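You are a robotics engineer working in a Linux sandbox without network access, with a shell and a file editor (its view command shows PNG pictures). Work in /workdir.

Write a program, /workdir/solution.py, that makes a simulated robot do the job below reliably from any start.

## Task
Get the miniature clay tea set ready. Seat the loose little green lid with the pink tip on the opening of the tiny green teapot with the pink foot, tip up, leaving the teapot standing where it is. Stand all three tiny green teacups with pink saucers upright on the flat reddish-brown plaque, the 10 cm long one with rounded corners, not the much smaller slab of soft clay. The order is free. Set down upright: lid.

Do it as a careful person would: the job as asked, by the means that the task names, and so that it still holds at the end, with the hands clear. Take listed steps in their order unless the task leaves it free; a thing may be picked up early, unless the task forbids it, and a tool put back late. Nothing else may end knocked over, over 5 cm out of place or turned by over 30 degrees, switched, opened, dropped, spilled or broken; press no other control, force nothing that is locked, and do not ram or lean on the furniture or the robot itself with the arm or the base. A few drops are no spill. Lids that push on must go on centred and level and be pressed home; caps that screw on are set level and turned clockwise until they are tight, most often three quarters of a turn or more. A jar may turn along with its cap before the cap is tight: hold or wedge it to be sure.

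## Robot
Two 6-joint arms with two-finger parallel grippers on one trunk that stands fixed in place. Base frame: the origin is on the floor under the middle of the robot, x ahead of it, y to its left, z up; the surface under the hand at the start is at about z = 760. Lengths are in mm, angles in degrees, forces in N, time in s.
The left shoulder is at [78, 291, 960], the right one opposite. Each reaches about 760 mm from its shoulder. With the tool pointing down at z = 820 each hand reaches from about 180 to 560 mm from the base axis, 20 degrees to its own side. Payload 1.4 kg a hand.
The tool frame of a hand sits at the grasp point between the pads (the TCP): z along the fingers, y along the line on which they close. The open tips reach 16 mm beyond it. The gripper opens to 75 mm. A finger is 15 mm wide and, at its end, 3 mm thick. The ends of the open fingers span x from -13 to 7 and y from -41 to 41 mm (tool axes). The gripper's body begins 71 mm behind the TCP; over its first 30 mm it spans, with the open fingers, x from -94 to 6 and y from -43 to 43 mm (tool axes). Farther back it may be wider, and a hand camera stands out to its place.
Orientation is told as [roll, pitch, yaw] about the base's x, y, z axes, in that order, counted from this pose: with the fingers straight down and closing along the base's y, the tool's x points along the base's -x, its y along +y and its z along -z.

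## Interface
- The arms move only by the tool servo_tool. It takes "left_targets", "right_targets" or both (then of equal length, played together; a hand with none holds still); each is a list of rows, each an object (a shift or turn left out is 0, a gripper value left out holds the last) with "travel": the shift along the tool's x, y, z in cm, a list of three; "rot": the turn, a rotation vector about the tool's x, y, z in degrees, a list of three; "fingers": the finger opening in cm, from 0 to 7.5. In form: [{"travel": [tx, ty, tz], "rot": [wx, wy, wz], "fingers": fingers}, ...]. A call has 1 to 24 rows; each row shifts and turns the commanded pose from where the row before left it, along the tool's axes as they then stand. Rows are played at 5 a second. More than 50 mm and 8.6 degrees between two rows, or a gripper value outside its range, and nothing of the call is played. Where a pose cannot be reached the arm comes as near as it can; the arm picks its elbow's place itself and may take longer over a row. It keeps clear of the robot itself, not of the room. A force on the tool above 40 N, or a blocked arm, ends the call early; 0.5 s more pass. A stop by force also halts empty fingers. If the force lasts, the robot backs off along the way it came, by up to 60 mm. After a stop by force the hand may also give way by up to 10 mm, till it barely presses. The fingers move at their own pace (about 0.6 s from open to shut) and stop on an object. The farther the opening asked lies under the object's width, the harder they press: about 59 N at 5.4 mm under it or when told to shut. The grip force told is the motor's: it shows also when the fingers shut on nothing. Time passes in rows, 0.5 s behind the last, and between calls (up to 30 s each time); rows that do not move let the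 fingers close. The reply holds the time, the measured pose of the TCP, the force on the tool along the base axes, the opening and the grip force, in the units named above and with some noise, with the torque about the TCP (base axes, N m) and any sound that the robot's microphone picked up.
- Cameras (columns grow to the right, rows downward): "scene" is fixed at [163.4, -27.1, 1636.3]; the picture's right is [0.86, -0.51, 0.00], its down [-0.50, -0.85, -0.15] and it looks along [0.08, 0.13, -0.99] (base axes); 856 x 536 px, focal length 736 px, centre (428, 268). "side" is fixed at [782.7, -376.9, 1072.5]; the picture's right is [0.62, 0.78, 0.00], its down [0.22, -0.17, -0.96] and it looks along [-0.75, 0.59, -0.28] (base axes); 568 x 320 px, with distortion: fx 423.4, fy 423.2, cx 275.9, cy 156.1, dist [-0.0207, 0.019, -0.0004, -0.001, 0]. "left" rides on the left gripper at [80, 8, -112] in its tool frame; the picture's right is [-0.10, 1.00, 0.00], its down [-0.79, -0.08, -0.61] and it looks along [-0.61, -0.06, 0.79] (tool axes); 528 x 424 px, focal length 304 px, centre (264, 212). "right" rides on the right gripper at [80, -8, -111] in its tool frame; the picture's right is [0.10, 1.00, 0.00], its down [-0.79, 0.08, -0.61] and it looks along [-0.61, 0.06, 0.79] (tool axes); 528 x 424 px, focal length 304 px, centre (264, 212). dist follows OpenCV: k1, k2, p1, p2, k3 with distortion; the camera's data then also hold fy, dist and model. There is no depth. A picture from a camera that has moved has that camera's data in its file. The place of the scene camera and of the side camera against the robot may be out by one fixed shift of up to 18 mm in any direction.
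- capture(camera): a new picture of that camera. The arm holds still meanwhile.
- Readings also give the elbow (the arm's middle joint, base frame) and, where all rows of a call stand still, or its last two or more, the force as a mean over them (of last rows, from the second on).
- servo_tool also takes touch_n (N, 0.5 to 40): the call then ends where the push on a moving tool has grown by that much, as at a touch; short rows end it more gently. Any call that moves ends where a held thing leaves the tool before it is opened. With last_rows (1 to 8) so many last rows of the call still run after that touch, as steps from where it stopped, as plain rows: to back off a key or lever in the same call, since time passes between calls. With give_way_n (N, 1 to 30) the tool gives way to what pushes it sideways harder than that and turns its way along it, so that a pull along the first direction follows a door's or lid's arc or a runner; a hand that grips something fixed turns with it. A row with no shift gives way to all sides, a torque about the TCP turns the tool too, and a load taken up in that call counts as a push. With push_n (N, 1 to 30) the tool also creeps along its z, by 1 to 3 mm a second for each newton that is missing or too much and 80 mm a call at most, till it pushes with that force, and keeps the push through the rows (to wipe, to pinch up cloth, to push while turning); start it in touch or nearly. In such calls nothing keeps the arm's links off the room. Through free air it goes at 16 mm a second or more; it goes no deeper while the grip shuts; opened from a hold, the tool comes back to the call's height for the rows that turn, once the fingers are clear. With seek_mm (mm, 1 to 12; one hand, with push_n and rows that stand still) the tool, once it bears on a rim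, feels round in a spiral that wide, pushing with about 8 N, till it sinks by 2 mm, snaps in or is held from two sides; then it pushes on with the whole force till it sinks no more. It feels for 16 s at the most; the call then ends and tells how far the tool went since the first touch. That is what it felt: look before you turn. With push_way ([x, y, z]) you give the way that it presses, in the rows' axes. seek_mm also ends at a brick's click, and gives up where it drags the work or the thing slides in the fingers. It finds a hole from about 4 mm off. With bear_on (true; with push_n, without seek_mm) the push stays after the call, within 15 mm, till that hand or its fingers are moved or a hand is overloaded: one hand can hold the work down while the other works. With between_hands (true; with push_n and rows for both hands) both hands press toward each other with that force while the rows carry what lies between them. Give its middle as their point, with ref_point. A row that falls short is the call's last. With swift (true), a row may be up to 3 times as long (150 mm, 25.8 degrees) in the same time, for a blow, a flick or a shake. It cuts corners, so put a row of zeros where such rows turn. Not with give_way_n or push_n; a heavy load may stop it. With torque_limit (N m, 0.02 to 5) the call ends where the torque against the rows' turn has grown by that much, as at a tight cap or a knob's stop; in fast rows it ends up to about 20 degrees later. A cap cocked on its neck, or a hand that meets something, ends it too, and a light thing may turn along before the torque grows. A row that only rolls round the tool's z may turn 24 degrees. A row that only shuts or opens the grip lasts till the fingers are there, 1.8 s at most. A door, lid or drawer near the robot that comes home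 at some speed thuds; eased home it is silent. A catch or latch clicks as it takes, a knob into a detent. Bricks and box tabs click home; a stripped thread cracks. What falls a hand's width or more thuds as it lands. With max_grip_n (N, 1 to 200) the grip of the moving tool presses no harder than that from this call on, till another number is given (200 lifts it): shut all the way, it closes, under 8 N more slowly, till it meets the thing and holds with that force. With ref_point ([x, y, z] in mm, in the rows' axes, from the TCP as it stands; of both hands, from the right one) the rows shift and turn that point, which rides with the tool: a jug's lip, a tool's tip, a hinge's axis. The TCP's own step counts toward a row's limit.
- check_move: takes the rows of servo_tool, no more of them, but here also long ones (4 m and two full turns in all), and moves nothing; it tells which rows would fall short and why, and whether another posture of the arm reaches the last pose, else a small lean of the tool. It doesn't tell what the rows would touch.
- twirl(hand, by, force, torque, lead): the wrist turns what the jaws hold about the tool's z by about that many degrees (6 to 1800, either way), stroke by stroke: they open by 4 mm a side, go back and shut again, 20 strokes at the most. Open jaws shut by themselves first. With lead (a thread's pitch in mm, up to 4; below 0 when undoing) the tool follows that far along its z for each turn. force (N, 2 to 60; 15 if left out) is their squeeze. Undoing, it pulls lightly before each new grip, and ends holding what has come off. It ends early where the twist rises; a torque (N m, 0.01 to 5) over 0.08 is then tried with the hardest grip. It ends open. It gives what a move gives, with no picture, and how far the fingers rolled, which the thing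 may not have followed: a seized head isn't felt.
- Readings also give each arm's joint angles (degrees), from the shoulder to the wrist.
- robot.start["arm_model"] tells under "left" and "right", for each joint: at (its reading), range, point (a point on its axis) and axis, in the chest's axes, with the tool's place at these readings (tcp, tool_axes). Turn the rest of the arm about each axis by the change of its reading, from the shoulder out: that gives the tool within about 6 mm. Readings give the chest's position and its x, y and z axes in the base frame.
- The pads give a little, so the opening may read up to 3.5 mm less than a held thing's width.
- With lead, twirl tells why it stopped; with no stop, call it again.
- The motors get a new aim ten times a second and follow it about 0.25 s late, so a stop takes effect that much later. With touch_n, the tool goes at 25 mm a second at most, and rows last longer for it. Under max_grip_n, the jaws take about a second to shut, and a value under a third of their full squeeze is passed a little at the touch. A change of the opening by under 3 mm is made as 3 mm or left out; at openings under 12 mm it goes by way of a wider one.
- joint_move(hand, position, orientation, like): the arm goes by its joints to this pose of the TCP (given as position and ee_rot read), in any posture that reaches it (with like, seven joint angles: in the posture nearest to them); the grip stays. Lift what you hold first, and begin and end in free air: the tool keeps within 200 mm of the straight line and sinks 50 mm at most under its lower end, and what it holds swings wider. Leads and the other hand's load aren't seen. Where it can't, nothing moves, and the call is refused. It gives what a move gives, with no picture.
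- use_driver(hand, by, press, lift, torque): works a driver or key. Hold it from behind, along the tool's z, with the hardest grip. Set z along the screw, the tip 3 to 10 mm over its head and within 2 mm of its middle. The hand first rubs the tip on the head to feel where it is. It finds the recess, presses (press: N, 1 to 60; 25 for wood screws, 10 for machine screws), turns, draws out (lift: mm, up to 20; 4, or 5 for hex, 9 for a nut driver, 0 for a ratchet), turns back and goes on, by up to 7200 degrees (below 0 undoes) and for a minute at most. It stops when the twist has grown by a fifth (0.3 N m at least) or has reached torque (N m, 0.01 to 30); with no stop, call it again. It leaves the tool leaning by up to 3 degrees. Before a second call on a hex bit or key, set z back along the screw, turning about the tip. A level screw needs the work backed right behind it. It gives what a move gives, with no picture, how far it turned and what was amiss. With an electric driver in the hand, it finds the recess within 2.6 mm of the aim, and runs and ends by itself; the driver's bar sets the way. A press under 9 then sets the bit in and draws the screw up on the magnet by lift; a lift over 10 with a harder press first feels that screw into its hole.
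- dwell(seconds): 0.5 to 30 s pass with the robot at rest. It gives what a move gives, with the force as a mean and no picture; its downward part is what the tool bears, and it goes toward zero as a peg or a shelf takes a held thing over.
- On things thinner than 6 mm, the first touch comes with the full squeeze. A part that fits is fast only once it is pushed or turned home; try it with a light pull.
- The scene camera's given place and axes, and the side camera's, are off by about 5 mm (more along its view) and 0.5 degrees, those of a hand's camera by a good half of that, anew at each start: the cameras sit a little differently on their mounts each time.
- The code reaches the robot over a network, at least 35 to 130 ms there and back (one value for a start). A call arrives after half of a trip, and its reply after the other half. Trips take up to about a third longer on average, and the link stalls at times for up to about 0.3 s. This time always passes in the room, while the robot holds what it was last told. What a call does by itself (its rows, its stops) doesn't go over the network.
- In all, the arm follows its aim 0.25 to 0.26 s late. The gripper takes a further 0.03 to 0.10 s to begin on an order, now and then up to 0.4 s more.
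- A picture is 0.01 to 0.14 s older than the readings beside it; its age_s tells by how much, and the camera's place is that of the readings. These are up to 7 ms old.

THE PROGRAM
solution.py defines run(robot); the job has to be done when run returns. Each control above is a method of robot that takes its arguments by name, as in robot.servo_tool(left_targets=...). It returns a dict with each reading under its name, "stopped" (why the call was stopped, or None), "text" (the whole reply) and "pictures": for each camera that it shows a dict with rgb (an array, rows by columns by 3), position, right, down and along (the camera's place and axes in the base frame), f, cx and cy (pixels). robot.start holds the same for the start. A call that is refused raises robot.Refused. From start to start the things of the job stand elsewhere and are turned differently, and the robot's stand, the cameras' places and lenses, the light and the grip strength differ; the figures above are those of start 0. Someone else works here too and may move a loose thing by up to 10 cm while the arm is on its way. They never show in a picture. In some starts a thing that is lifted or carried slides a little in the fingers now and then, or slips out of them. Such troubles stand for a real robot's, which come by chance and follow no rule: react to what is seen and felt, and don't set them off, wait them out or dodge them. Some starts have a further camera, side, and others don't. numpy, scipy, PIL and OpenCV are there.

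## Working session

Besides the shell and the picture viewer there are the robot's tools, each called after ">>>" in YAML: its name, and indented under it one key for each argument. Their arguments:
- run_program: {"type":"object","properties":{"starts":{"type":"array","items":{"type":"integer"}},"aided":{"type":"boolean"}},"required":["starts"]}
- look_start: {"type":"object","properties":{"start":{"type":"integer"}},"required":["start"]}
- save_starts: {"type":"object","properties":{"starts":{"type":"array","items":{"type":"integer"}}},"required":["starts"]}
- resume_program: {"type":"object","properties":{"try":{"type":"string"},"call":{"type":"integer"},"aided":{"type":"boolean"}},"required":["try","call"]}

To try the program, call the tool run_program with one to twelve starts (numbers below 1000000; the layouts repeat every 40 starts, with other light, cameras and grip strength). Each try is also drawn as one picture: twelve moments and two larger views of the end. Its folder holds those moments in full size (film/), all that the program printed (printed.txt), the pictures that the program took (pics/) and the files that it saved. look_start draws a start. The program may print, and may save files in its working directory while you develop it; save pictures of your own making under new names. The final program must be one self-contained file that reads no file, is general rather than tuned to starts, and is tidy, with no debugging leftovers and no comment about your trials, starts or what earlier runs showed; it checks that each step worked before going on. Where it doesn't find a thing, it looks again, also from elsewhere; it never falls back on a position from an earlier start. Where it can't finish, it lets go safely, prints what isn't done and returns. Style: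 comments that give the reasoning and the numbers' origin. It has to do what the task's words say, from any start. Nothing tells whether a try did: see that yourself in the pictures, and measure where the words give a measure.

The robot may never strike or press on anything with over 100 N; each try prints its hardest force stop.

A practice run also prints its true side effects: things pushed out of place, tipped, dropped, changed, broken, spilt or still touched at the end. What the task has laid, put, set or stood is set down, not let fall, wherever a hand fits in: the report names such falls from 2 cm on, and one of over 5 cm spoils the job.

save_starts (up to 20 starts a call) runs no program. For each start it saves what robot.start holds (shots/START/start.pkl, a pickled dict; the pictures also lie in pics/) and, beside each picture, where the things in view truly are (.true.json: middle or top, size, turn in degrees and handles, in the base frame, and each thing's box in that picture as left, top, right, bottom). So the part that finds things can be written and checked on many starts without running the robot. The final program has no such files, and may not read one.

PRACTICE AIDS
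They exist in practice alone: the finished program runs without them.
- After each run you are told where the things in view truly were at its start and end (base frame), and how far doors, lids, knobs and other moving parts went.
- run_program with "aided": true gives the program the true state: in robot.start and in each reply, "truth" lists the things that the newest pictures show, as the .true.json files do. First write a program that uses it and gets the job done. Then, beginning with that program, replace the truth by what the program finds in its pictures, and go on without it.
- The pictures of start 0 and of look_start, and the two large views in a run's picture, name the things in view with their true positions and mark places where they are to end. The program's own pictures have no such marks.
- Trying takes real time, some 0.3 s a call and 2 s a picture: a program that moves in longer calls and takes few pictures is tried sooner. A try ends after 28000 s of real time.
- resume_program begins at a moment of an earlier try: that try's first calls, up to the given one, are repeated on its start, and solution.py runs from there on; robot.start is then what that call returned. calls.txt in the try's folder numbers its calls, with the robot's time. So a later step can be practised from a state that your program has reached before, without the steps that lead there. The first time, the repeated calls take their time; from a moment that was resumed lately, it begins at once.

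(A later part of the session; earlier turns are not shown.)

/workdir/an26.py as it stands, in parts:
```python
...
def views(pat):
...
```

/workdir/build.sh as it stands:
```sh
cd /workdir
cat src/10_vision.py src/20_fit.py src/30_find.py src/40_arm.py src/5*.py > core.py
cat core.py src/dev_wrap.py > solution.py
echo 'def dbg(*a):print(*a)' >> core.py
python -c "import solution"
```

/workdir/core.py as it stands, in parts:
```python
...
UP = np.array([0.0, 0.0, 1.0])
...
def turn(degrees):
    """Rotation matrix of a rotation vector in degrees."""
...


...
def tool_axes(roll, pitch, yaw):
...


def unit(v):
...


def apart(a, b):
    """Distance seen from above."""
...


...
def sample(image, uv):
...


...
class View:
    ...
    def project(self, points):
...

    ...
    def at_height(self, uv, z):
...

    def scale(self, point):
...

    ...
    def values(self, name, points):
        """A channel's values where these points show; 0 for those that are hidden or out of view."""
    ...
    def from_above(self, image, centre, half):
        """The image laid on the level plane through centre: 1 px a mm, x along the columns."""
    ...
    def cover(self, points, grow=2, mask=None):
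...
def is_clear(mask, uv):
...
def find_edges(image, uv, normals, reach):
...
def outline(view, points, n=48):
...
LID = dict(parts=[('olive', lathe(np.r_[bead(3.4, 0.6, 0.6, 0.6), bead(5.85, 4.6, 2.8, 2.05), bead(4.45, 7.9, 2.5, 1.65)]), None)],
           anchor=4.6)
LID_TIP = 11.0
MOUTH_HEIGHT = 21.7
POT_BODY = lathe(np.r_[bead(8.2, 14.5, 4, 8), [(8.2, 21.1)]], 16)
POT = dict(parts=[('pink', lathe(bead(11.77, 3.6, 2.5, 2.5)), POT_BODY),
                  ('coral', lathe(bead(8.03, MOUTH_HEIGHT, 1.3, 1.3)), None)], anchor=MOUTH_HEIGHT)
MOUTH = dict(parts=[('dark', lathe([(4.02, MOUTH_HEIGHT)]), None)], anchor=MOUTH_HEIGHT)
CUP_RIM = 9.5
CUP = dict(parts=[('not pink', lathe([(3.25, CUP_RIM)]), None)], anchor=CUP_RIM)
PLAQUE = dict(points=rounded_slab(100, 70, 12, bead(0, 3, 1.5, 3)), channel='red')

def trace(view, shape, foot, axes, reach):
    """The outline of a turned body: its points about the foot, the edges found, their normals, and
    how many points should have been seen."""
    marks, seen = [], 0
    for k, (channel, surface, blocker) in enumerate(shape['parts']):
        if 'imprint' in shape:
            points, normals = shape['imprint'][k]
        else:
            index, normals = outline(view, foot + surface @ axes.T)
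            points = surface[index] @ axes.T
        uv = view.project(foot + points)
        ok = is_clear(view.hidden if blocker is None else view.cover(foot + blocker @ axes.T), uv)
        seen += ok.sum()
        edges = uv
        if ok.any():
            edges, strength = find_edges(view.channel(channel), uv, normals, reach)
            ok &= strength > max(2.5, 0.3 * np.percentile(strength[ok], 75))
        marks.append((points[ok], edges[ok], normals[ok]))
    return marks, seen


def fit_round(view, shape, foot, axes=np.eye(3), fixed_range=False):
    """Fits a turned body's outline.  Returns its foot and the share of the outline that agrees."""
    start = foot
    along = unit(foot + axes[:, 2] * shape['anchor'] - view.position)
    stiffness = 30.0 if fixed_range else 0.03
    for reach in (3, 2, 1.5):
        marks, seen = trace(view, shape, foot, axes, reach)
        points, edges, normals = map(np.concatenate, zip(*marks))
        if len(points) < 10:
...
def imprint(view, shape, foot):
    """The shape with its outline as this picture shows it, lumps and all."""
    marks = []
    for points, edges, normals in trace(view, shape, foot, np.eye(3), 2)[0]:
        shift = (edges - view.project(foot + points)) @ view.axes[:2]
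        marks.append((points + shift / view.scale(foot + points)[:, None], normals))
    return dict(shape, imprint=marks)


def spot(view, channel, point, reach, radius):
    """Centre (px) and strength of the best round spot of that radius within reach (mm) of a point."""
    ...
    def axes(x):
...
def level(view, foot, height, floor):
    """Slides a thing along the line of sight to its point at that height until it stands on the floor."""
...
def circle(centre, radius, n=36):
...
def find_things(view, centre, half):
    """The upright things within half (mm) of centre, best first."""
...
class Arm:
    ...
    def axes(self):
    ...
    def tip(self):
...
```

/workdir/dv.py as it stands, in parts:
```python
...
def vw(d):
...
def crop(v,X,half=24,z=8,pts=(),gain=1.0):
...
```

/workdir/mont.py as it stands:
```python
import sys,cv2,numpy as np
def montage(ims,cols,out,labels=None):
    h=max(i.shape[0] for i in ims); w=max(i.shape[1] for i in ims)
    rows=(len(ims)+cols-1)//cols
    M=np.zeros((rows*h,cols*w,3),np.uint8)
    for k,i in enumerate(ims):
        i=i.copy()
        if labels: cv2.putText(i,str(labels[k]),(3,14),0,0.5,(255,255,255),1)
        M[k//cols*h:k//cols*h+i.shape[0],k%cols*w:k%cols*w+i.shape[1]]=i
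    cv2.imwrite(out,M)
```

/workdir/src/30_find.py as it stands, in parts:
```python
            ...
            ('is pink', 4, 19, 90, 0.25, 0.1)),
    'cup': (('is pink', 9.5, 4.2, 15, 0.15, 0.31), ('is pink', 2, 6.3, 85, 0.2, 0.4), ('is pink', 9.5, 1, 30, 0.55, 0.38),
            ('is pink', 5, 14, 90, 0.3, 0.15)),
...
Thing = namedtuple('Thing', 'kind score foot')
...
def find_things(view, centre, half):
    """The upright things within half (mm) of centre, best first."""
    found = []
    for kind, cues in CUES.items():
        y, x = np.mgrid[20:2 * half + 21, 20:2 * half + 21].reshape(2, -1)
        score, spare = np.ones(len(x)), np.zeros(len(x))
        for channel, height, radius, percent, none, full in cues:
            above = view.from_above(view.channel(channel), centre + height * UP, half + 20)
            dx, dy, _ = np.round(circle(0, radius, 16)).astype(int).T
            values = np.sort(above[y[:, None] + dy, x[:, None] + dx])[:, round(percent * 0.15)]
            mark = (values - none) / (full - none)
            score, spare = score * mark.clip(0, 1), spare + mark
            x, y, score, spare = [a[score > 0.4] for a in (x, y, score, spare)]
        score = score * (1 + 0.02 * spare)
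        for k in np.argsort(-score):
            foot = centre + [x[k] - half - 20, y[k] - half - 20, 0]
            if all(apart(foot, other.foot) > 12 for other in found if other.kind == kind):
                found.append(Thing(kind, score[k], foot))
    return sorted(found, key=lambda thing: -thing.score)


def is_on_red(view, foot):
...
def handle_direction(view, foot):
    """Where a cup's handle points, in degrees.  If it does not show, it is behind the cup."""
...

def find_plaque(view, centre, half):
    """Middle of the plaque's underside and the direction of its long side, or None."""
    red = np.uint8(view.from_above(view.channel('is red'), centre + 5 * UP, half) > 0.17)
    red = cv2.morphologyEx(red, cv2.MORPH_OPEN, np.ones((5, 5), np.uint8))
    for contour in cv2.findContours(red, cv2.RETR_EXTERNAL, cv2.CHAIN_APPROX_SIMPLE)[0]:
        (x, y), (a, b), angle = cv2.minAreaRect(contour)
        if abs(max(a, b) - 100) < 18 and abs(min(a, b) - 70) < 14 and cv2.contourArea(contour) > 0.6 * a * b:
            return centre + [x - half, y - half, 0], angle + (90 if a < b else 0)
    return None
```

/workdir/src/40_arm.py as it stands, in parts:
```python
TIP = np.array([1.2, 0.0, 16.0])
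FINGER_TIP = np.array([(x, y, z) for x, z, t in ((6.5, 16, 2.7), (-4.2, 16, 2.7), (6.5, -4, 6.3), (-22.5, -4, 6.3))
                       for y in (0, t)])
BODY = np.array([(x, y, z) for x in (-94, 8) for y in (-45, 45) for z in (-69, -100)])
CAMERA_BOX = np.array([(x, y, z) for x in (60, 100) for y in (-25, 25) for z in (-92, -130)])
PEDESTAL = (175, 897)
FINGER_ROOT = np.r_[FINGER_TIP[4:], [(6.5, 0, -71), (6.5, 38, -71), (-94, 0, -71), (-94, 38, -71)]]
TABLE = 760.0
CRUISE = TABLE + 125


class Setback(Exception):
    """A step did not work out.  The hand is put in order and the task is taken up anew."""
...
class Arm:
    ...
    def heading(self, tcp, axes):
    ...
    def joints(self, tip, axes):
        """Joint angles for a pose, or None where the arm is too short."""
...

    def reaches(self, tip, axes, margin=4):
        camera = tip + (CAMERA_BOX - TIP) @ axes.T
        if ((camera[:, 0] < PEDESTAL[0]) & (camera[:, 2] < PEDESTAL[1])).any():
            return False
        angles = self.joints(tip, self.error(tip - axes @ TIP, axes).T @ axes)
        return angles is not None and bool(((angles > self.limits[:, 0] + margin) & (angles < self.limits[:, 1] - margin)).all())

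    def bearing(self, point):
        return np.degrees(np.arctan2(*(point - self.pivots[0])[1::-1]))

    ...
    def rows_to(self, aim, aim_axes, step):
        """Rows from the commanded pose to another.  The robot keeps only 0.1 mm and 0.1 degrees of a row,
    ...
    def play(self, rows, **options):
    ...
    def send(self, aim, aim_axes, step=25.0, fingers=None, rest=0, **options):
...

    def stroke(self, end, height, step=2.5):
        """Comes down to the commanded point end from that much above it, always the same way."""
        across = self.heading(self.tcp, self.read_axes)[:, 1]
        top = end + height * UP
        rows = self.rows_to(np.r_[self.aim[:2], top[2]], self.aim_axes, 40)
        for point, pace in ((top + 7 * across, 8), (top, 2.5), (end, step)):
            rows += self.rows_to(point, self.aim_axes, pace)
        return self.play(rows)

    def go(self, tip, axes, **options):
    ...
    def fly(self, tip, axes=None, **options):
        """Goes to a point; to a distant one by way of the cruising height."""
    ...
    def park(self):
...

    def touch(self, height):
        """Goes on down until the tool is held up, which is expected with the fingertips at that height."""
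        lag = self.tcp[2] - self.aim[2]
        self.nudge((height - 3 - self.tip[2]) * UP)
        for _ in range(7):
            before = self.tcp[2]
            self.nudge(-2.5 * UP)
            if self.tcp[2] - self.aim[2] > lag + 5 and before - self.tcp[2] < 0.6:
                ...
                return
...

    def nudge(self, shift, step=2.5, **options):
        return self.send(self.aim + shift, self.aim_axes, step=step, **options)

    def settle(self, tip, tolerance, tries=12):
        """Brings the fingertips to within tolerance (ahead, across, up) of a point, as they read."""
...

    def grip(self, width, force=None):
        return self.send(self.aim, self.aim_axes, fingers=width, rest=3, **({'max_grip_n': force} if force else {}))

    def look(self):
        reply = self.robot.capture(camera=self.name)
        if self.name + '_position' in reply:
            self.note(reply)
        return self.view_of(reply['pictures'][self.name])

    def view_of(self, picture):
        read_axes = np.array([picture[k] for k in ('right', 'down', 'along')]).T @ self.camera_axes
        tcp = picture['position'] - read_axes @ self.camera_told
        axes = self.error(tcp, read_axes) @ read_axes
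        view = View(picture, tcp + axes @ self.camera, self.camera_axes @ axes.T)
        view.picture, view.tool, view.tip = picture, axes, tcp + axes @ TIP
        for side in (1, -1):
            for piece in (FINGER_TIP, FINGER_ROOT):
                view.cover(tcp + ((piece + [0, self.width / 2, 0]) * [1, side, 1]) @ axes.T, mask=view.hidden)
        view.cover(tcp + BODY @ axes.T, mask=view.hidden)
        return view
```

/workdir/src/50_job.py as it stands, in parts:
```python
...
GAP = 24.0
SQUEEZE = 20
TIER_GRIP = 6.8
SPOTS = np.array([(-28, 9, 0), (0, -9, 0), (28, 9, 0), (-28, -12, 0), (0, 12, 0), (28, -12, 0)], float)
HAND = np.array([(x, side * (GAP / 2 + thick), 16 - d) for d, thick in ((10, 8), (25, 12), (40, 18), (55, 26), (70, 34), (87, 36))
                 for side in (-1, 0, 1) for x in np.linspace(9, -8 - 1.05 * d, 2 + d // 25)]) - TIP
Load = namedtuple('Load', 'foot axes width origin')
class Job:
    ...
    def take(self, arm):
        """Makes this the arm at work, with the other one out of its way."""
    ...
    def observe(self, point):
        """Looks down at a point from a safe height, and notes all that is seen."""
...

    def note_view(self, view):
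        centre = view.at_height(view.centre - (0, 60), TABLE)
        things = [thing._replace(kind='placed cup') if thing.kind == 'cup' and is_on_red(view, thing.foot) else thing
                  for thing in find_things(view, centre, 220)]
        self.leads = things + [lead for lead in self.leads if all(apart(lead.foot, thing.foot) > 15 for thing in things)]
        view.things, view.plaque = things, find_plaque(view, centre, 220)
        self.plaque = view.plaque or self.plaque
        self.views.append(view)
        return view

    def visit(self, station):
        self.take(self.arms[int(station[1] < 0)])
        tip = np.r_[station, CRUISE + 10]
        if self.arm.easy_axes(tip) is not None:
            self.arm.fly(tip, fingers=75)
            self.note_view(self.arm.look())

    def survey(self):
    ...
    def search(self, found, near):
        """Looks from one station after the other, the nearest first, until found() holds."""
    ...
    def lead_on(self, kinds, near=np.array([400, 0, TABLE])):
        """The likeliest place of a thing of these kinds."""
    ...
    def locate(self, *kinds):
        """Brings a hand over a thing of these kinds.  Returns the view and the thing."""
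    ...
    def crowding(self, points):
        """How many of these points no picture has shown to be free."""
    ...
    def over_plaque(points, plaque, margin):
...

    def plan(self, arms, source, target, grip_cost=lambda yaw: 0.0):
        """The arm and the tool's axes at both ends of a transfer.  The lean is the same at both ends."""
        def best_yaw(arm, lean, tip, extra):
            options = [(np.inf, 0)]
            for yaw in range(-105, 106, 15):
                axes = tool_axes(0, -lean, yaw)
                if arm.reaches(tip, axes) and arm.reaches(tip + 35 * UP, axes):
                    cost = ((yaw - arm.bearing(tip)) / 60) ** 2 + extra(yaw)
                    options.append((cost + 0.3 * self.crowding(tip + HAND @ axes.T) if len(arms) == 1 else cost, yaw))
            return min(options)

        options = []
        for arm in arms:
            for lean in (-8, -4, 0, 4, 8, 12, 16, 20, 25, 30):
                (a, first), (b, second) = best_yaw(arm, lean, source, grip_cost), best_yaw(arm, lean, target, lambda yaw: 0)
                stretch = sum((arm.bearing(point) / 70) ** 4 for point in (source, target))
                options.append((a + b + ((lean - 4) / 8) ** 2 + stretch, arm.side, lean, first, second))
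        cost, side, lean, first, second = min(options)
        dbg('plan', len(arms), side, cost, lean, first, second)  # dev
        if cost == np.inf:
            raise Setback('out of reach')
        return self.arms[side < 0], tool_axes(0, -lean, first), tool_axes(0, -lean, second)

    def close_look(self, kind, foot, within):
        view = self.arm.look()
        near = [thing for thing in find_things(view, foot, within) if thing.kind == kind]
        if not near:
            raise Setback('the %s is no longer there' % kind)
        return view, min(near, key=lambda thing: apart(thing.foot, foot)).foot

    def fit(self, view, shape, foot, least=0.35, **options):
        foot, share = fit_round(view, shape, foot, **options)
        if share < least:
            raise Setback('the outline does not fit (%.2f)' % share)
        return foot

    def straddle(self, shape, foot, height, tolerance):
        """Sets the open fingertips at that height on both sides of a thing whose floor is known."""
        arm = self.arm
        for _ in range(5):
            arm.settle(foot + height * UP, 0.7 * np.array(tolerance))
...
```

```bash
cd /workdir && cat > an35.py <<'E'
from dv import *
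ims=[];lab=[]
for f in sorted(glob.glob('runs/01[67]*/log.pkl')):
    L=pickle.load(open(f,'rb'))
    for i,d in enumerate(L):
        if d['tag']=='do_lid':
            v=vw(L[i-1]);P=v.tip.copy();P[2]=760
            for k in (0,1):
                v=vw(L[i+k]);T=find_things(v,P,40)
                ims.append(cv2.resize(crop(v,P+[0,0,18],45 if k==0 else 28,4,gain=1.2),(200,200),interpolation=cv2.INTER_AREA));lab.append(f"{f[14:16]}.{i+k} "+' '.join('%s%.1f'%(t.kind,t.score) for t in T))
montage(ims,8,'v/a.png',lab)
E
python an35.py
```

```text
(no output)
```

View /workdir/v/a.png

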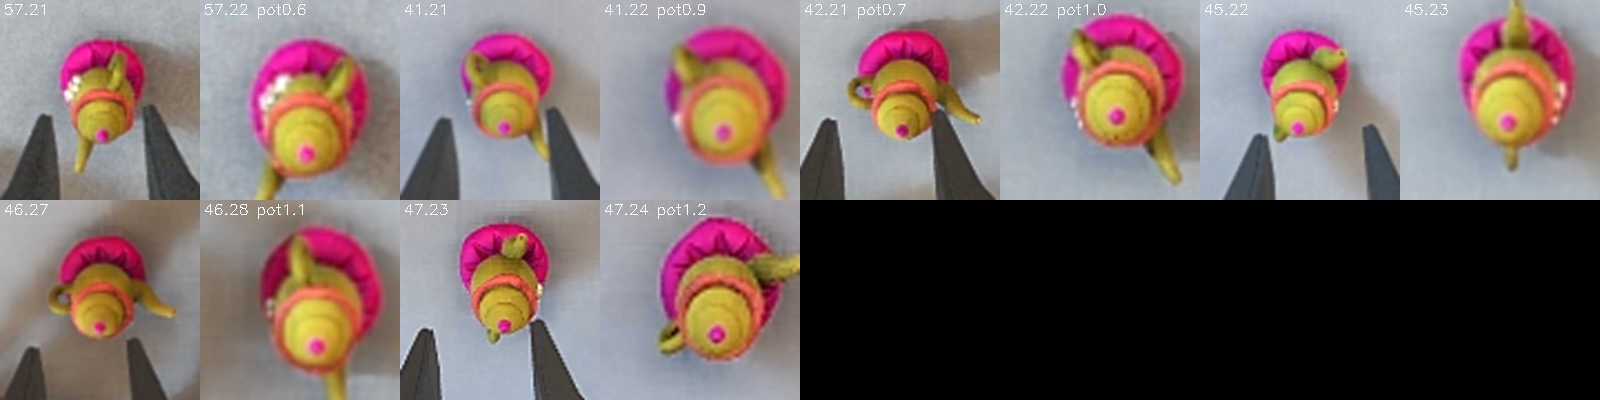

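```bash
cd /workdir && python - <<'E'
import re
p='src/20_fit.py';s=open(p).read()
s=s.replace("""CUP_RIM = 9.5
""","""SEAT = MOUTH_HEIGHT - 2.55
SEATED_LID = LID['parts'][0][1] + SEAT * UP
CLOSED_POT = dict(parts=[('pink', POT['parts'][0][1], np.r_[POT_BODY, SEATED_LID]), ('coral', POT['parts'][1][1], SEATED_LID)],
                  anchor=MOUTH_HEIGHT)
CUP_RIM = 9.5
""")
s=s.replace('''def trace(view, shape, foot, axes, reach):
    """The outline of a turned body: its points about the foot, the edges found, their normals, and
    how many points should have been seen."""
    marks, seen = [], 0
    for k, (channel, surface, blocker) in enumerate(shape['parts']):
        if 'imprint' in shape:
            points, normals = shape['imprint'][k]
        else:
            index, normals = outline(view, foot + surface @ axes.T)
            points = surface[index] @ axes.T
        uv = view.project(foot + points)
        ok = is_clear(view.hidden if blocker is None else view.cover(foot + blocker @ axes.T), uv)
        seen += ok.sum()
        edges = uv
        if ok.any():
            edges, strength = find_edges(view.channel(channel), uv, normals, reach)
            ok &= strength > max(2.5, 0.3 * np.percentile(strength[ok], 75))
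        marks.append((points[ok], edges[ok], normals[ok]))
    return marks, seen


def fit_round(view, shape, foot, axes=np.eye(3), fixed_range=False):
    """Fits a turned body's outline.  Returns its foot and the share of the outline that agrees."""
    start = foot
    along = unit(foot + axes[:, 2] * shape['anchor'] - view.position)
    stiffness = 30.0 if fixed_range else 0.03
    for reach in (3, 2, 1.5):
        marks, seen = trace(view, shape, foot, axes, reach)
''','''def contours(view, shape, foot):
    """For each part of a shape that is in sight: its channel, its outline's points about the foot, their normals."""
    for k, (channel, surface, blocker) in enumerate(shape['parts']):
        if 'imprint' in shape:
            points, normals = shape['imprint'][k]
        else:
            index, normals = outline(view, foot + surface)
            points = surface[index]
        ok = is_clear(view.hidden if blocker is None else view.cover(foot + blocker), view.project(foot + points))
        yield view.channel(channel), points[ok], normals[ok]


def trace(view, shape, foot, reach):
    """For each part the points whose edge is found, those edges and their normals; and how many points were sought."""
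    marks, sought = [], 0
    for image, points, normals in contours(view, shape, foot):
        sought += len(points)
        edges, ok = view.project(foot + points), np.zeros(len(points), bool)
        if len(points):
            edges, strength = find_edges(image, edges, normals, reach)
            ok = strength > max(2.5, 0.3 * np.percentile(strength, 75))
        marks.append((points[ok], edges[ok], normals[ok]))
    return marks, sought


def align(view, shape, foot, reach):
    """Shifts a shape by whole pixels, up to reach, to where its outline lies on the most edges."""
    shifts = np.mgrid[-reach:reach + 1, -reach:reach + 1].reshape(2, -1).T
    score = -1e-3 * np.linalg.norm(shifts, axis=1)
    for image, points, normals in contours(view, shape, foot):
        if len(points):
            uv = view.project(foot + points) + shifts[:, None]
            score += np.tanh((sample(image, uv - normals) - sample(image, uv + normals)) / 20).sum(1)
    return foot + shifts[score.argmax()] @ view.axes[:2] / view.scale(foot + shape['anchor'] * UP)


def fit_round(view, shape, foot, fixed_range=False, search=7):
    """Fits a turned body's outline.  Returns its foot and the share of the outline that agrees."""
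    start = foot = align(view, shape, foot, search)
    along = unit(foot + shape['anchor'] * UP - view.position)
    stiffness = 30.0 if fixed_range else 0.03
    for reach in (3, 2, 1.5):
        marks, seen = trace(view, shape, foot, reach)
''')
s=s.replace("trace(view, shape, foot, np.eye(3), 2)[0]","trace(view, shape, foot, 2)[0]")
open(p,'w').write(s)
E
sh build.sh
cat > an36.py <<'E'
from dv import *
import core
for f in sorted(glob.glob('runs/01[67]*/log.pkl')):
    L=pickle.load(open(f,'rb'))
    for i,d in enumerate(L):
        if d['tag']=='do_lid':
            v=vw(L[i-1]);P=v.tip.copy();P[2]=760;P=np.r_[P[:2],v.tip[2]-7-SEAT]
            for k in (0,1):
                v=vw(L[i+k]);foot,sh=fit_round(v,CLOSED_POT,P,fixed_range=True,search=12)
                pt=foot+(SEAT+LID_TIP)*UP;uv,st=spot(v,'pink',pt,4,1.5)
                cues=[np.percentile(v.values(c,circle(foot+h*UP,r)),[15,30,50,70]) for c,h,r in (('tip',30.1,.7),('is olive',25,3.7),('is red',22,7.2),('is pink',4,10))]
                print(f[14:16],k,'%.2f'%sh,(uv-v.project(pt))/v.scale(pt),'%.0f'%st,*cues)
E
python an36.py
```

```text
57 0 0.96 [-0.34 -0.14] 57 [0.66 0.7  0.72 0.72] [0.   0.29 0.32 0.42] [0.   0.23 0.35 0.42] [0.   0.02 0.48 0.61]
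57 1 0.82 [-0.13 -0.72] 59 [0.44 0.54 0.57 0.65] [0.24 0.3  0.38 0.46] [0.16 0.23 0.35 0.39] [0.   0.14 0.48 0.67]
41 0 0.83 [-0.01 -0.56] 55 [0.53 0.53 0.57 0.65] [0.   0.34 0.38 0.48] [0.07 0.15 0.31 0.38] [0.   0.   0.41 0.62]
41 1 0.80 [-0.11 -1.07] 47 [0.26 0.31 0.42 0.49] [0.27 0.32 0.36 0.42] [0.23 0.26 0.31 0.33] [0.   0.   0.42 0.65]
42 0 0.71 [-0.62  0.15] 49 [0.48 0.61 0.7  0.75] [0.04 0.28 0.3  0.36] [0.   0.   0.29 0.42] [0.   0.   0.5  0.55]
42 1 0.72 [-0.55 -0.61] 59 [0.48 0.51 0.56 0.66] [0.3  0.31 0.36 0.43] [0.14 0.24 0.32 0.36] [0.   0.   0.51 0.66]
45 0 0.83 [-1.15  0.1 ] 66 [0.2  0.42 0.5  0.62] [0.   0.36 0.39 0.5 ] [0.   0.18 0.35 0.4 ] [0.   0.   0.4  0.79]
45 1 0.75 [-0.97  0.27] 57 [0.27 0.33 0.33 0.58] [0.08 0.33 0.35 0.43] [0.   0.1  0.26 0.36] [0.   0.04 0.37 0.59]
46 0 0.74 [-0.91 -0.28] 46 [0.29 0.5  0.6  0.67] [0.   0.23 0.24 0.26] [0.   0.15 0.34 0.43] [0.   0.   0.31 0.49]
46 1 0.83 [ 0.28 -0.99] 56 [0.33 0.46 0.55 0.56] [0.13 0.26 0.37 0.48] [0.25 0.3  0.33 0.35] [0.   0.16 0.41 0.5 ]
47 0 0.81 [-0.38  0.69] 63 [0.64 0.65 0.72 0.76] [0.15 0.33 0.35 0.38] [0.   0.32 0.42 0.43] [0.   0.01 0.53 0.64]
47 1 0.74 [-0.75  0.15] 61 [0.49 0.63 0.67 0.69] [0.08 0.31 0.36 0.4 ] [0.   0.2  0.32 0.39] [0.   0.12 0.48 0.69]
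```

```bash
cd /workdir && cat > an37.py <<'E'
from dv import *
ims=[];lab=[]
for f in sorted(glob.glob('runs/015*/log.pkl'))+sorted(glob.glob('runs/017*/log.pkl')):
    L=pickle.load(open(f,'rb'));best=None
    for i,d in enumerate(L):
        v=vw(d)
        if not 85<v.tip[2]-760<125: continue
        cups=[t for t in d['truth'] if 'teacup' in t['name'] and t['foot_top_z'][0]<765]
        if not cups: continue
        c=min(cups,key=lambda t:t['foot_top_z'][0]);P=np.r_[c['centre'][:2],760.]
        e=apart(v.tip-[15,0,0],P)
        if best is None or e<best[0]:best=(e,v,P,i)
    if best is None: continue
    e,v,P,i=best
    T=[t for t in find_things(v,P,35) if t.kind=='cup']
    if T:P=min(T,key=lambda t:apart(t.foot,P)).foot
    im=v.from_above(v.rgb,P+8*UP,70).clip(0,255).astype('uint8')[...,::-1].copy();m=v.from_above(v.channel('wood'),P+8*UP,70)>.5
    im2=im.copy();im2[m]=(0,255,0)
    ims.append(np.r_[im,im2]);lab.append(f[14:16]+'.%d'%i)
montage(ims,9,'v/a.png',lab)
E
python an37.py
```

```text
(no output)
```

View /workdir/v/a.png

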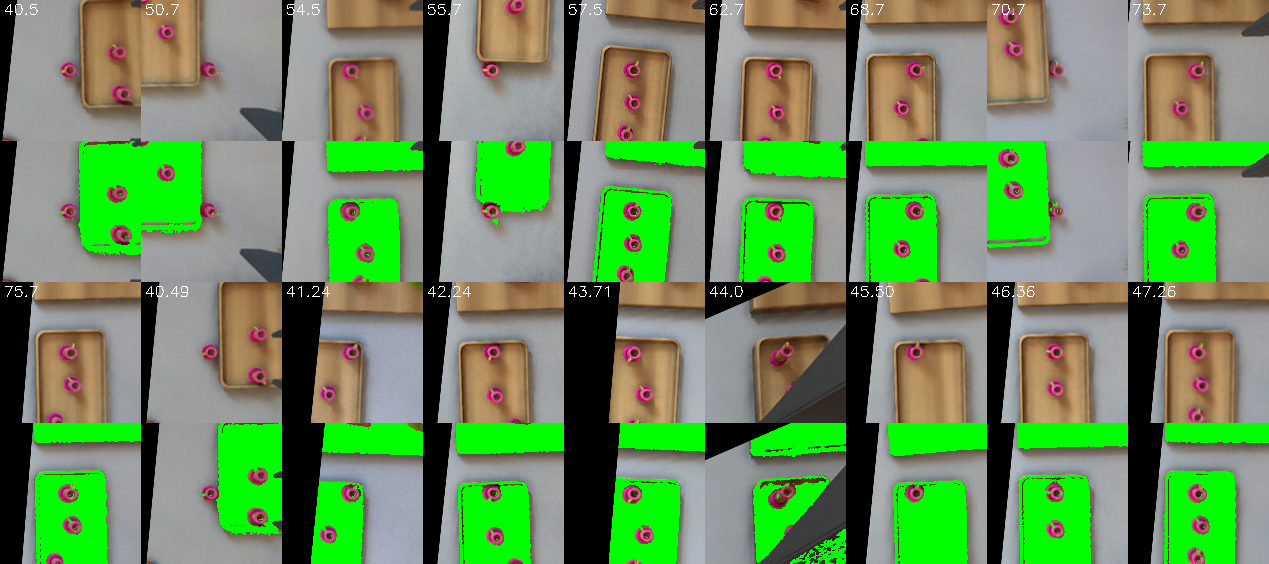

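```bash
cd /workdir && cp -r src src_v1 && python - <<'E'
p='src/30_find.py';s=open(p).read()
s=s.replace("""    'cup': (""","""    'closed pot': (('tip', SEAT + LID_TIP, 0.7, 50, 0.08, 0.22), ('is olive', 25, 3.7, 40, 0.08, 0.2), ('is red', 22, 7.2, 55, 0.08, 0.2),
                   ('is pink', 4, 10, 75, 0.2, 0.35), ('is pink', 4, 19, 90, 0.25, 0.1)),
    'cup': (""")
s=s.replace("""    return sorted(found, key=lambda thing: -thing.score)
""","""    closed = [thing.foot for thing in found if thing.kind == 'closed pot']
    found = [thing for thing in found if thing.kind != 'pot' or all(apart(thing.foot, foot) > 12 for foot in closed)]
    return sorted(found, key=lambda thing: -thing.score)
""")
i=s.index('def find_plaque')
s=s[:i]+'''def rectangles(mask, centre):
    """For each patch of a mask that is laid out about centre: the middle, length, width and direction of
    the rectangle round it, and the share of it that the patch fills."""
    mask = cv2.morphologyEx(np.uint8(mask), cv2.MORPH_OPEN, np.ones((5, 5), np.uint8))
    for contour in cv2.findContours(mask, cv2.RETR_EXTERNAL, cv2.CHAIN_APPROX_SIMPLE)[0]:
        (x, y), (a, b), angle = cv2.minAreaRect(contour)
        middle = centre + [x - len(mask) // 2, y - len(mask) // 2, 0]
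        yield middle, max(a, b), min(a, b), angle + (90 if a < b else 0), cv2.contourArea(contour) / max(a * b, 1)


def find_plaque(view, centre, half):
    """Middle of the plaque's underside and the direction of its long side, or None."""
    red = view.from_above(view.channel('is red'), centre + 5 * UP, half) > 0.17
    for middle, length, width, yaw, fill in rectangles(red, centre):
        if abs(length - 100) < 15 and abs(width - 70) < 12 and fill > 0.8:
            return middle, yaw
    return None


def nearest_wall(view, foot):
    """The outward normal of the tray's wall next to a point, and how far outside the tray the point lies."""
    wood = cv2.medianBlur(np.uint8(view.from_above(view.channel('wood'), foot + 8 * UP, 130) > 0.5), 5)
    walls = [(np.zeros(3), np.inf)]
    for middle, length, width, yaw, _ in rectangles(wood, foot):
        if width > 30:
            axes = turn([0, 0, yaw])
            local = ((foot - middle) @ axes)[:2]
            gaps = abs(local) - (length / 2, width / 2)
            walls.append((axes[:, gaps.argmax()] * np.sign(local[gaps.argmax()]), gaps.max()))
    return min(walls, key=lambda wall: wall[1])


def bare_spot(view, channel, least, wanted, room):
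    """The point nearest to wanted, at its height, round which a channel is above least for that far; or None."""
    bare = cv2.medianBlur(np.uint8(view.channel(channel) > least), 3) & (view.hidden == 0)
    clear = cv2.distanceTransform(view.from_above(bare, wanted, 100), cv2.DIST_L2, 5)[20:-20, 20:-20]
    shifts = np.argwhere(clear > room)[:, ::-1] - 80
    return wanted + np.r_[shifts[np.hypot(*shifts.T).argmin()], 0] if len(shifts) else None
'''
open(p,'w').write(s)

p='src/40_arm.py';s=open(p).read()
s=s.replace("""CRUISE = TABLE + 125
""","""CRUISE = TABLE + 125
TRAIL = np.array([0.8, 1.2, 3.3])
""")
a=s.index('    def reaches(');b=s.index('    def bearing(')
s=s[:a]+'''    def strain(self, tip, axes):
        """Infinite for a pose that is out of reach; otherwise it grows as the elbow straightens."""
        camera = tip + (CAMERA_BOX - TIP) @ axes.T
        if ((camera[:, 0] < PEDESTAL[0]) & (camera[:, 2] < PEDESTAL[1])).any():
            return np.inf
        angles = self.joints(tip, self.error(tip - axes @ TIP, axes).T @ axes)
        if angles is None or ((angles < self.limits[:, 0] + 4) | (angles > self.limits[:, 1] - 4)).any():
            return np.inf
        return (max(0, 72 - angles[2]) / 12) ** 2

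    def reaches(self, tip, axes):
        return self.strain(tip, axes) < np.inf

'''+s[b:]
a=s.index('    def stroke(');b=s.index('    def go(')
s=s[:a]+'''    def aim_for(self, tip):
        """The command at which a stroke through free air leaves the fingertips at that point."""
        return self.tcp + tip - self.tip - self.heading(self.tcp, self.read_axes) @ TRAIL

    def stroke(self, end, aim_axes, height):
        """Comes down to the commanded point end from that much above it, always the same way.
        Returns how far above the command the tool has stayed."""
        across = self.heading(self.tcp, self.read_axes)[:, 1]
        top = end + height * UP
        rows = self.rows_to(np.r_[self.aim[:2], top[2]], self.aim_axes, 40)
        for point, pace in ((top + 7 * across, 8), (top, 2.5), (end, 2.5)):
            rows += self.rows_to(point, aim_axes, pace)
        self.play(rows)
        return self.tcp[2] - self.aim[2]

    def relax(self):
        """After a descent: takes the pull off the joints, or they would creep while the fingers move."""
        self.send(np.r_[self.tcp[:2], max(self.aim[2] + 5, self.tcp[2] + 1)], self.read_axes, rest=1)

'''+s[b:]
a=s.index('    def touch(');b=s.index('    def nudge(')
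s=s[:a]+'''    def touch(self, tip):
        """Goes down until the tool is held up, which is expected with the fingertips at that point."""
        lag = min(6, self.stroke(self.aim_for(tip + 5 * UP), self.aim_axes, 15))
        for _ in range(8):
            before = self.tcp[2]
            self.nudge(-2.5 * UP)
            if self.tcp[2] - self.aim[2] > lag + 5 and before - self.tcp[2] < 0.6:
                dbg('touch', self.tip - tip, lag, self.tcp[2] - self.aim[2])  # dev
                return
        raise Setback('nothing to touch')

'''+s[b:]
a=s.index('    def settle(');b=s.index('    def grip(')
s=s[:a]+s[b:]
a=s.index('    def look(');b=s.index('    def view_of(')
s=s[:a]+'''    def look(self):
        picture = self.robot.capture(camera=self.name)['pictures'][self.name]
        self.read_axes = np.array([picture[k] for k in ('right', 'down', 'along')]).T @ self.camera_axes
        self.tcp = picture['position'] - self.read_axes @ self.camera_told
        return self.view_of(picture)

'''+s[b:]
a=s.index('    def view_of(')
s=s[:a]+'''    def view_of(self, picture):
        """A picture just taken as a view, with what the gripper hides marked."""
        tcp, axes = self.tcp, self.axes
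        view = View(picture, tcp + axes @ self.camera, self.camera_axes @ axes.T)
        view.picture = picture
        for side in (1, -1):
            for piece in (FINGER_TIP, FINGER_ROOT):
                view.cover(tcp + ((piece + [0, self.width / 2, 0]) * [1, side, 1]) @ axes.T, mask=view.hidden)
        view.cover(tcp + BODY @ axes.T, mask=view.hidden)
        return view
'''
open(p,'w').write(s)

p='src/50_job.py';s=open(p).read()
s=s.replace('TIER_GRIP = 6.8','TIER_GRIP = 7.1')
a=s.index('    def note_view(');b=s.index('    def visit(')
s=s[:a]+'''    def note_view(self, view):
        centre = view.at_height(view.centre - (0, 60), TABLE)
        view.plaque, view.things = find_plaque(view, centre, 220), []
        for thing in find_things(view, centre, 220):
            if thing.kind == 'cup':
                raised = level(view, thing.foot, CUP_RIM, TABLE + 6)
                if self.over_plaque(raised, view.plaque, 9) if view.plaque else is_on_red(view, thing.foot):
                    thing = Thing('placed cup', thing.score, raised)
            view.things.append(thing)
        self.leads = view.things + [lead for lead in self.leads if all(apart(lead.foot, thing.foot) > 15 for thing in view.things)]
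        self.plaque = view.plaque or self.plaque
        self.views.append(view)
        return view

'''+s[b:]
a=s.index('    def plan(')
s=s[:a]+'''    def plan(self, arms, source, target, grip_cost=lambda yaw: 0.0):
        """The arm and the tool's axes at both ends of a transfer.  The lean is the same at both ends."""
        def best_yaw(arm, lean, tip, extra):
            options = [(np.inf, 0)]
            for yaw in np.arange(-105, 106, 7.5):
                axes = tool_axes(0, -lean, yaw)
                if arm.reaches(tip, axes) and arm.reaches(tip + 35 * UP, axes):
                    cost = ((yaw - arm.bearing(tip)) / 60) ** 2 + arm.strain(tip, axes) + extra(yaw)
                    options.append((cost + 0.3 * self.crowding(tip + HAND @ axes.T) if len(arms) == 1 else cost, yaw))
            return min(options)

        options = []
        for arm in arms:
            for lean in (-8, -4, 0, 4, 8, 12, 16, 20, 25, 30):
                (a, first), (b, second) = best_yaw(arm, lean, source, grip_cost), best_yaw(arm, lean, target, lambda yaw: 0)
                stretch = sum((arm.bearing(point) / 70) ** 4 for point in (source, target))
                options.append((a + b + ((lean - 4) / 8) ** 2 + stretch, arm.side, lean, first, second))
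        cost, side, lean, first, second = min(options)
        dbg('plan', len(arms), side, cost, lean, first, second)  # dev
        if cost == np.inf:
            raise Setback('out of reach')
        return self.arms[side < 0], tool_axes(0, -lean, first), tool_axes(0, -lean, second)

    def close_look(self, kind, foot):
        view = self.arm.look()
        near = [thing.foot for thing in find_things(view, foot, 20) if thing.kind == kind]
        if not near:
            raise Setback('the %s is no longer there' % kind)
        return view, min(near, key=lambda other: apart(other, foot))

    def fit(self, view, shape, foot, least=0.35, **options):
        foot, share = fit_round(view, shape, foot, **options)
        if share < least:
            raise Setback('the outline does not fit (%.2f)' % share)
        return foot

    def straddle(self, shape, foot, offset, low, high):
        """Sets the open fingertips on both sides of a thing whose floor is known, at an offset from its foot.
        What they may miss by, along the pads, across them and upward, lies between low and high."""
        def in_place():
            across = unit(arm.axes[:, 1] * [1, 1, 0])
            error = np.array([np.cross(across, UP), across, UP]) @ (arm.tip - foot - offset)
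            dbg('straddle', count, error, lag)  # dev
            return (error > low).all() and (error < high).all()

        arm = self.arm
        end, aim_axes = arm.aim_for(foot + offset), arm.aim_axes
        for count in range(12):
            lag = arm.stroke(end, aim_axes, 22)
            if lag > 13:
                raise Setback('something is in the way of the fingers')
            arm.relax()
            if in_place():
                view = arm.look()
                foot = level(view, self.fit(view, shape, foot, fixed_range=True), shape['anchor'], foot[2])
                if in_place():
                    return view, foot
            end = end + max(0.4, 0.9 / (1 + count / 2)) * (foot + offset - arm.tip)
        raise Setback('the fingers do not get into place')

    def shut_on(self, foot, least, most):
        arm = self.arm
        arm.grip(0, SQUEEZE)
        self.load = Load(arm.axes.T @ (foot - arm.tip), arm.axes.T, arm.width, (foot, arm.axes))
        dbg('shut', arm.width, arm.tip - foot)  # dev
        if not least < arm.width < most:
            self.load = None
            raise Setback('the grip is %.1f mm wide' % arm.width)

    @property
    def held(self):
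        """The foot of the thing in the hand."""
        return self.arm.tip + self.arm.axes @ self.load.foot

    def check_hold(self):
        if self.arm.width < 3:
            self.load = None
            raise Setback('it slipped out')

    def carry(self, foot, axes):
        """Carries the load, low, until its foot is at that point."""
        arm = self.arm
        tip = foot - axes @ self.load.foot
        if not arm.reaches(tip, axes):
            raise Setback('out of reach')
        arm.nudge((foot[2] + 5 - self.held[2]) * UP, step=8)
        self.check_hold()
        arm.go(tip, axes, step=15, rest=1)
        self.check_hold()

    def set_down(self, foot):
        self.arm.touch(self.arm.tip + foot - self.held)
        self.let_go()

    def let_go(self):
        arm = self.arm
        arm.relax()
        arm.grip(self.load.width + 11)
        self.load = None
        arm.nudge(34 * UP, step=6)

    def recover(self):
        arm = self.arm
        if self.load and arm.width > 3:
            foot, axes = self.load.origin
            self.carry(foot + 34 * UP, axes)
            self.set_down(foot)
        self.load = None
        if arm.tip[2] < TABLE + 45:
            arm.relax()
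            if 3 < arm.width < GAP - 4:
                arm.grip(GAP)
            arm.nudge(35 * UP, step=8)

    def pick_cup(self, foot, axes, gap, shift):
        arm = self.arm
        arm.fly(foot + 50 * UP, axes, fingers=0)
        view, foot = self.close_look('cup', foot)
        arm.nudge(foot + 28 * UP - arm.tip, step=5)
        view, foot = self.close_look('cup', foot)
        foot = self.fit(view, CUP, foot, 0.2, fixed_range=True, search=2)
        arm.touch(foot + (CUP_RIM + 4) * UP)
        foot = level(view, foot, CUP_RIM, arm.tip[2] - 4 * abs(arm.axes[2, 0]) - 1.2 - CUP_RIM)
        arm.nudge((arm.tcp[2] + 14 - arm.aim[2]) * UP, step=8)
        arm.grip(gap)
        view, foot = self.straddle(CUP, foot, (CUP_RIM - 3.5) * UP + shift, (-1.5, -1.2, -1.3), (1.5, 1.2, 1.8))
        self.shut_on(foot, 6, 17)

    def move_cup(self, placed):
        centre, yaw = self.plaque
        spots = centre + SPOTS @ turn([0, 0, yaw]).T
        spot = spots[np.argmax([min([30] + [apart(spot, foot) for foot in placed]) for spot in spots])] + 6 * UP
        arm = self.plan(self.arms, self.lead_on(['cup']).foot + 8 * UP, spot + 6 * UP)[0]
        if arm is not self.arm:
            self.take(arm)
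            spot = spot + self.look_at_plaque().plaque[0] - centre
        view, cup = self.locate('cup')
        handle = handle_direction(view, cup.foot)
        normal, gap = nearest_wall(view, cup.foot)
        beside, inside = 0 < gap < 20, -19 < gap <= 0

        def grip_cost(yaw):
            ahead, across, _ = normal @ turn([0, 0, yaw])
            return 5 * np.sin(np.radians(yaw - handle)) ** 4 + (100 * beside + 2 * inside) * across ** 2 - beside * ahead

        _, pick, place = self.plan([self.arm], cup.foot + 8 * UP, spot + 6 * UP, grip_cost)
        dbg('cup', cup.foot, handle, normal, gap)  # dev
        wide = abs(turn([0, 0, handle])[:, 0] @ pick[:, 1]) > 0.6
        self.pick_cup(cup.foot, pick, 26 if wide else 21, 2 * beside * normal)
        self.leads = [lead for lead in self.leads if apart(lead.foot, cup.foot) > 20]
        self.carry(spot + 26 * UP - 14 * unit(place[:, 0] * [1, 1, 0]), place)
        spot = bare_spot(self.arm.look(), 'is red', 0.17, spot, 15)
        if spot is None:
            raise Setback('the plaque is no longer there')
        dbg('spot', spot - self.held)  # dev
        self.carry(spot + 20 * UP, place)
        self.set_down(spot)

    def look_at_plaque(self):
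        if not self.plaque or not self.observe(self.plaque[0]).plaque:
            near, self.plaque = self.plaque[0] if self.plaque else np.array([400, 0, TABLE]), None
            if not self.search(lambda: self.plaque, near) or not self.observe(self.plaque[0]).plaque:
                raise Setback('the plaque is not to be seen')
        return self.views[-1]

    def do_cups(self):
        placed = [thing.foot for thing in self.look_at_plaque().things if thing.kind == 'placed cup' and thing.score > 0.7]
        dbg('placed', len(placed))  # dev
        if len(placed) >= 3:
            return True
        self.move_cup(placed)
        return False

    def tip_offset(self, view, foot, up=UP):
        """How far (px) the lid's pink tip shows from where it would on a lid with this foot and axis."""
        point = foot + LID_TIP * up
        uv, strength = spot(view, 'pink', point, 3, 1.5)
        return uv - view.project(point), strength

    def pick_lid(self, foot, axes):
        arm = self.arm
        arm.fly(foot + 42 * UP, axes, fingers=GAP)
        view, foot = self.close_look('lid', foot)
        foot = self.fit(view, LID, foot)
        arm.nudge(foot + 20 * UP - arm.tip, step=5)
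        foot = self.fit(arm.look(), LID, foot)
        arm.touch(foot + UP)
        view = arm.look()
        ends = np.array([(x, y * (arm.width / 2 + 1), 0) for x in (-5.3, 5.3) for y in (-1, 1)])
        foot = level(view, self.fit(view, LID, foot), LID['anchor'], (arm.tip + ends @ arm.axes.T)[:, 2].min())
        view, foot = self.straddle(LID, foot, TIER_GRIP * UP, (-1.8, -0.6, -0.7), (1.8, 0.6, 0.6))
        self.lid_tip = self.tip_offset(view, foot)[0]
        self.shut_on(foot, 6.5, 8.9)
        view = arm.look()
        uv = view.project(foot + LID_TIP * UP) + self.tip_offset(view, foot)[0] - self.lid_tip
        foot = view.at_height(uv, foot[2] + LID_TIP) - LID_TIP * UP
        self.load = self.load._replace(foot=arm.axes.T @ (foot - arm.tip))

    def look_past_lid(self):
        """A view in which the lid in the hand is marked as hiding what is behind it."""
        self.check_hold()
        view = self.arm.look()
        axes = self.arm.axes @ self.load.axes
        offset, strength = self.tip_offset(view, self.held, axes[:, 2])
        slide = (offset - self.lid_tip) / view.scale(self.held)
        dbg('slide', slide, strength, self.arm.width)  # dev
        view.cover(self.held + LID['parts'][0][1] @ axes.T, mask=view.hidden)
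        return view

    def seat_lid(self, pot, axes):
        arm = self.arm
        ahead, across, mouth = unit(-axes[:, 0] * [1, 1, 0]), axes[:, 1], MOUTH_HEIGHT * UP
        for _ in range(3):
            self.carry(pot + mouth + 10 * ahead + 17 * UP, axes)
            view = self.look_past_lid()
            pots = [thing.foot for thing in find_things(view, pot, 130) if thing.kind == 'pot']
            if not pots:
                raise Setback('the teapot is no longer there')
            shift, pot = apart(pot, pots[0]), pots[0]
            if shift < 15:
                break
        pot = self.fit(view, POT, pot)
        end, aim_axes = pot + mouth + 8 * ahead + 6 * UP + arm.tcp - self.held, arm.aim_axes
        arm.stroke(end, aim_axes, 22)
        view = self.look_past_lid()
        pot = self.fit(view, POT, pot)
        pot = self.fit(view, MOUTH, pot, fixed_range=True, search=0)
        shape = imprint(view, POT, pot)
        goal = 2.2 * across
        end = end + pot + mouth + goal - self.held - 4.4 * UP
        grid = np.c_[np.mgrid[-2:2.01:0.1, -2:2.01:0.1].reshape(2, -1).T, np.zeros(41 * 41)]
        belief = np.exp(-(grid ** 2).sum(1) / (2 * 0.6 ** 2))
        lip_felt = False
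        for count in range(16):
            lag = arm.stroke(end, aim_axes, 24)
            view = self.look_past_lid()
            seen = self.fit(view, shape, pot, fixed_range=True)
            resting = level(view, seen, MOUTH_HEIGHT, self.held[2] - MOUTH_HEIGHT)
            if not lip_felt and 1.2 < apart(self.held, resting) < 4.5:
                lip_felt = True
                end = end + (resting - pot) * UP
                pot = resting
            pot = level(view, seen, MOUTH_HEIGHT, pot[2])
            offset = self.held - pot - mouth
            dbg('stroke', count, goal[:2], offset, lag, pot)  # dev
            if np.hypot(*offset[:2]) < 1.8:
                if -1.6 <= offset[2] < -0.5:
                    arm.nudge(-2.5 * UP)
                if self.held[2] - pot[2] - MOUTH_HEIGHT < -1.6:
                    return self.let_go()
            belief *= 1 - 0.7 * np.exp(-((grid - offset)[:, :2] ** 2).sum(1) / (2 * 0.4 ** 2))
            miss = (goal - offset) * [1, 1, 0]
            aim = grid[belief.argmax()] if lip_felt else goal
            end, goal = end + aim - goal + (0.7 if count < 2 else 0.5) * miss, aim
        raise Setback('the lid does not go in')

    def lid_sits(self, view, foot):
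        foot = self.fit(view, CLOSED_POT, foot, fixed_range=True) + SEAT * UP
        off = np.linalg.norm(self.tip_offset(view, foot)[0]) / view.scale(foot)
        dbg('sits', off)  # dev
        return off < 1.9

    def do_lid(self):
        view, pot = self.locate('pot', 'closed pot')
        if pot.kind == 'closed pot':
            return self.lid_sits(view, pot.foot)
        arm = self.plan(self.arms, self.lead_on(['lid']).foot + 7 * UP, pot.foot + 29 * UP)[0]
        if arm is not self.arm:
            self.take(arm)
            pot = self.locate('pot')[1]
        lid = self.locate('lid')[1]
        _, pick, place = self.plan([self.arm], lid.foot + 7 * UP, pot.foot + 29 * UP)
        self.pick_lid(lid.foot, pick)
        self.seat_lid(pot.foot, place)
        return False

    def persist(self, task, tries):
        """Repeats a task until it tells that it is done."""
        for _ in range(tries):
            try:
                if task():
                    return True
            except Setback as setback:
                dbg('SETBACK', setback)  # dev
                try:
                    self.recover()
                except Setback:
                    pass
        return False


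def run(robot):
    job = Job(robot)
    job.survey()
    lid = job.persist(job.do_lid, 4)
    cups = job.persist(job.do_cups, 7)
    for arm in job.arms:
        arm.park()
    print('lid', lid, 'cups', cups)
'''
open(p,'w').write(s)
E
cat > src/dev_wrap.py <<'E'


import pickle, traceback, sys
np.set_printoptions(precision=2, suppress=True, linewidth=200)
LOG, LINES, LAST, SEEN = [], [], {}, {}
def dbg(*a):
    LINES.append('%3d %5.0f ' % (len(LOG), LAST.get('time_s', 0)) + ' '.join('%.2f' % x if isinstance(x, (float, np.floating)) else str(x) for x in a))
class Spy:
    def __init__(self, robot): self.r = robot
    def __getattr__(self, k):
        f = getattr(self.r, k)
        if k not in ('capture', 'servo_tool'): return f
        def g(**kw):
            r = f(**kw); LAST.update(r)
            for t in r.get('truth', []):
                if ('teacup' in t['name'] or 'teapot' in t['name']) and t.get('tilt', 0) > 9:
                    s = (t['name'][5:15], t['centre'], t['tilt'])
                    if s != SEEN.get(t['name']): SEEN[t['name']] = s; dbg('   tilt', *s)
            for key in r:
                if 'sound' in key and r[key]: dbg('   sound', r[key])
            return r
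        return g
_look, _run = Arm.look, run
def look(self):
    v = _look(self)
    LOG.append(dict(tag=sys._getframe(1).f_code.co_name, picture=v.picture, position=v.position, axes=v.axes, tool=self.axes, tip=self.tip,
                    hidden=v.hidden.copy(), width=self.width, truth=LAST.get('truth', []), arm=self.name))
    return v
Arm.look = look
def run(robot):
    try:
        _run(Spy(robot))
    except Exception:
        print(traceback.format_exc()[-600:])
    finally:
        pickle.dump(LOG, open('log.pkl', 'wb')); open('dbg.txt', 'w').write('\n'.join(LINES) + '\n')
        print(len(LOG), 'pictures;', '; '.join(l[18:60] for l in LINES if 'SETBACK' in l))
E
sh build.sh
cat > an38.py <<'E'
from dv import *
import sys
# closed pot detector and wall finder on logged views
for f in sorted(glob.glob('runs/01[567]*/log.pkl')):
    L=pickle.load(open(f,'rb'));out=[];w=[];pl=0
    for i,d in enumerate(L):
        if d['tag'] not in('observe','visit') :continue
        v=vw(d);c=v.at_height(v.centre-(0,60),760);T=find_things(v,c,220)
        lid=[t for t in d['truth'] if t['name']=='clay teapot lid'];on=bool(lid) and lid[0]['centre'][2]>780
        out+=['%d:%s%.1f%s'%(i,t.kind[0],t.score,'' if on==(t.kind!='pot') else '!') for t in T if 'pot' in t.kind and (t.kind!='pot' or on)]
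        pl+=bool(find_plaque(v,c,220))
        if d['tag']=='observe':
            for t in T:
                if t.kind=='cup' and apart(t.foot,v.tip)<30 and not is_on_red(v,t.foot):
                    n,g=nearest_wall(v,t.foot);w.append('%.0f/%.0f'%(np.degrees(np.arctan2(n[1],n[0])),g))
    print(f[5:16],pl,*out,'|',*w)
E
python an38.py
```

```text
015_start40 0 |
015_start50 0 |
015_start54 0 |
015_start55 0 |
015_start57 0 |
015_start62 0 |
015_start68 0 |
015_start70 0 |
015_start73 0 |
015_start75 0 |
016_start57 6 8:c1.0! 22:c1.2 23:c1.2 23:c0.8 29:c1.2 29:c0.9 39:c1.3 39:c1.1 46:c1.3 46:c0.5 | 6/-35 96/-25 -85/-23
017_start40 9 30:c1.2! 38:c1.1! 38:c1.0! 42:c1.0! 42:c0.6! 48:c1.2! 48:c0.6! 52:c1.2! 52:c0.5! 62:c1.0! 62:c0.5! | 89/-16 180/6 -0/-34 180/7 -0/-30 90/-14
017_start41 6 11:c0.7! 22:c1.2 23:c1.2 29:c0.9 39:c1.2 49:c1.2 | -87/-11 -0/-34 -178/-14
017_start42 9 7:c1.0! 8:c1.0! 11:c0.6! 22:c1.2 23:c1.2 29:c1.2 37:c1.2 41:c1.2 41:c0.7 46:c1.2 52:c0.8 | -91/-11 -3/-35 -0/-15 -0/-15 -0/-15
017_start43 14 8:c1.2! 36:c1.0! 38:c0.7! 40:c1.2! 45:c1.2! 45:c0.8! | 3/-36 93/-26 3/-32 4/-33 93/-25 4/-29
017_start44 1 10:c1.0! 18:c0.9! |
017_start45 8 7:c0.5! 8:c0.6! 11:c0.9! 23:c1.2 24:c0.6 32:c1.2 32:c0.9 57:p0.8! 57:c0.6 | -4/-36 175/-14 -2/-34 -91/-11
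017_start46 7 8:c0.7! 28:c1.2 29:c1.2 30:c1.2 42:c1.2 | 90/-14 -91/-18 -0/-34
017_start47 7 8:c1.2! 9:c1.2! 9:c1.2! 11:c0.9! 24:c1.3 25:c1.2 31:c0.6 37:c0.5 43:c0.5 | -89/-23 -179/-22 -179/-21
```

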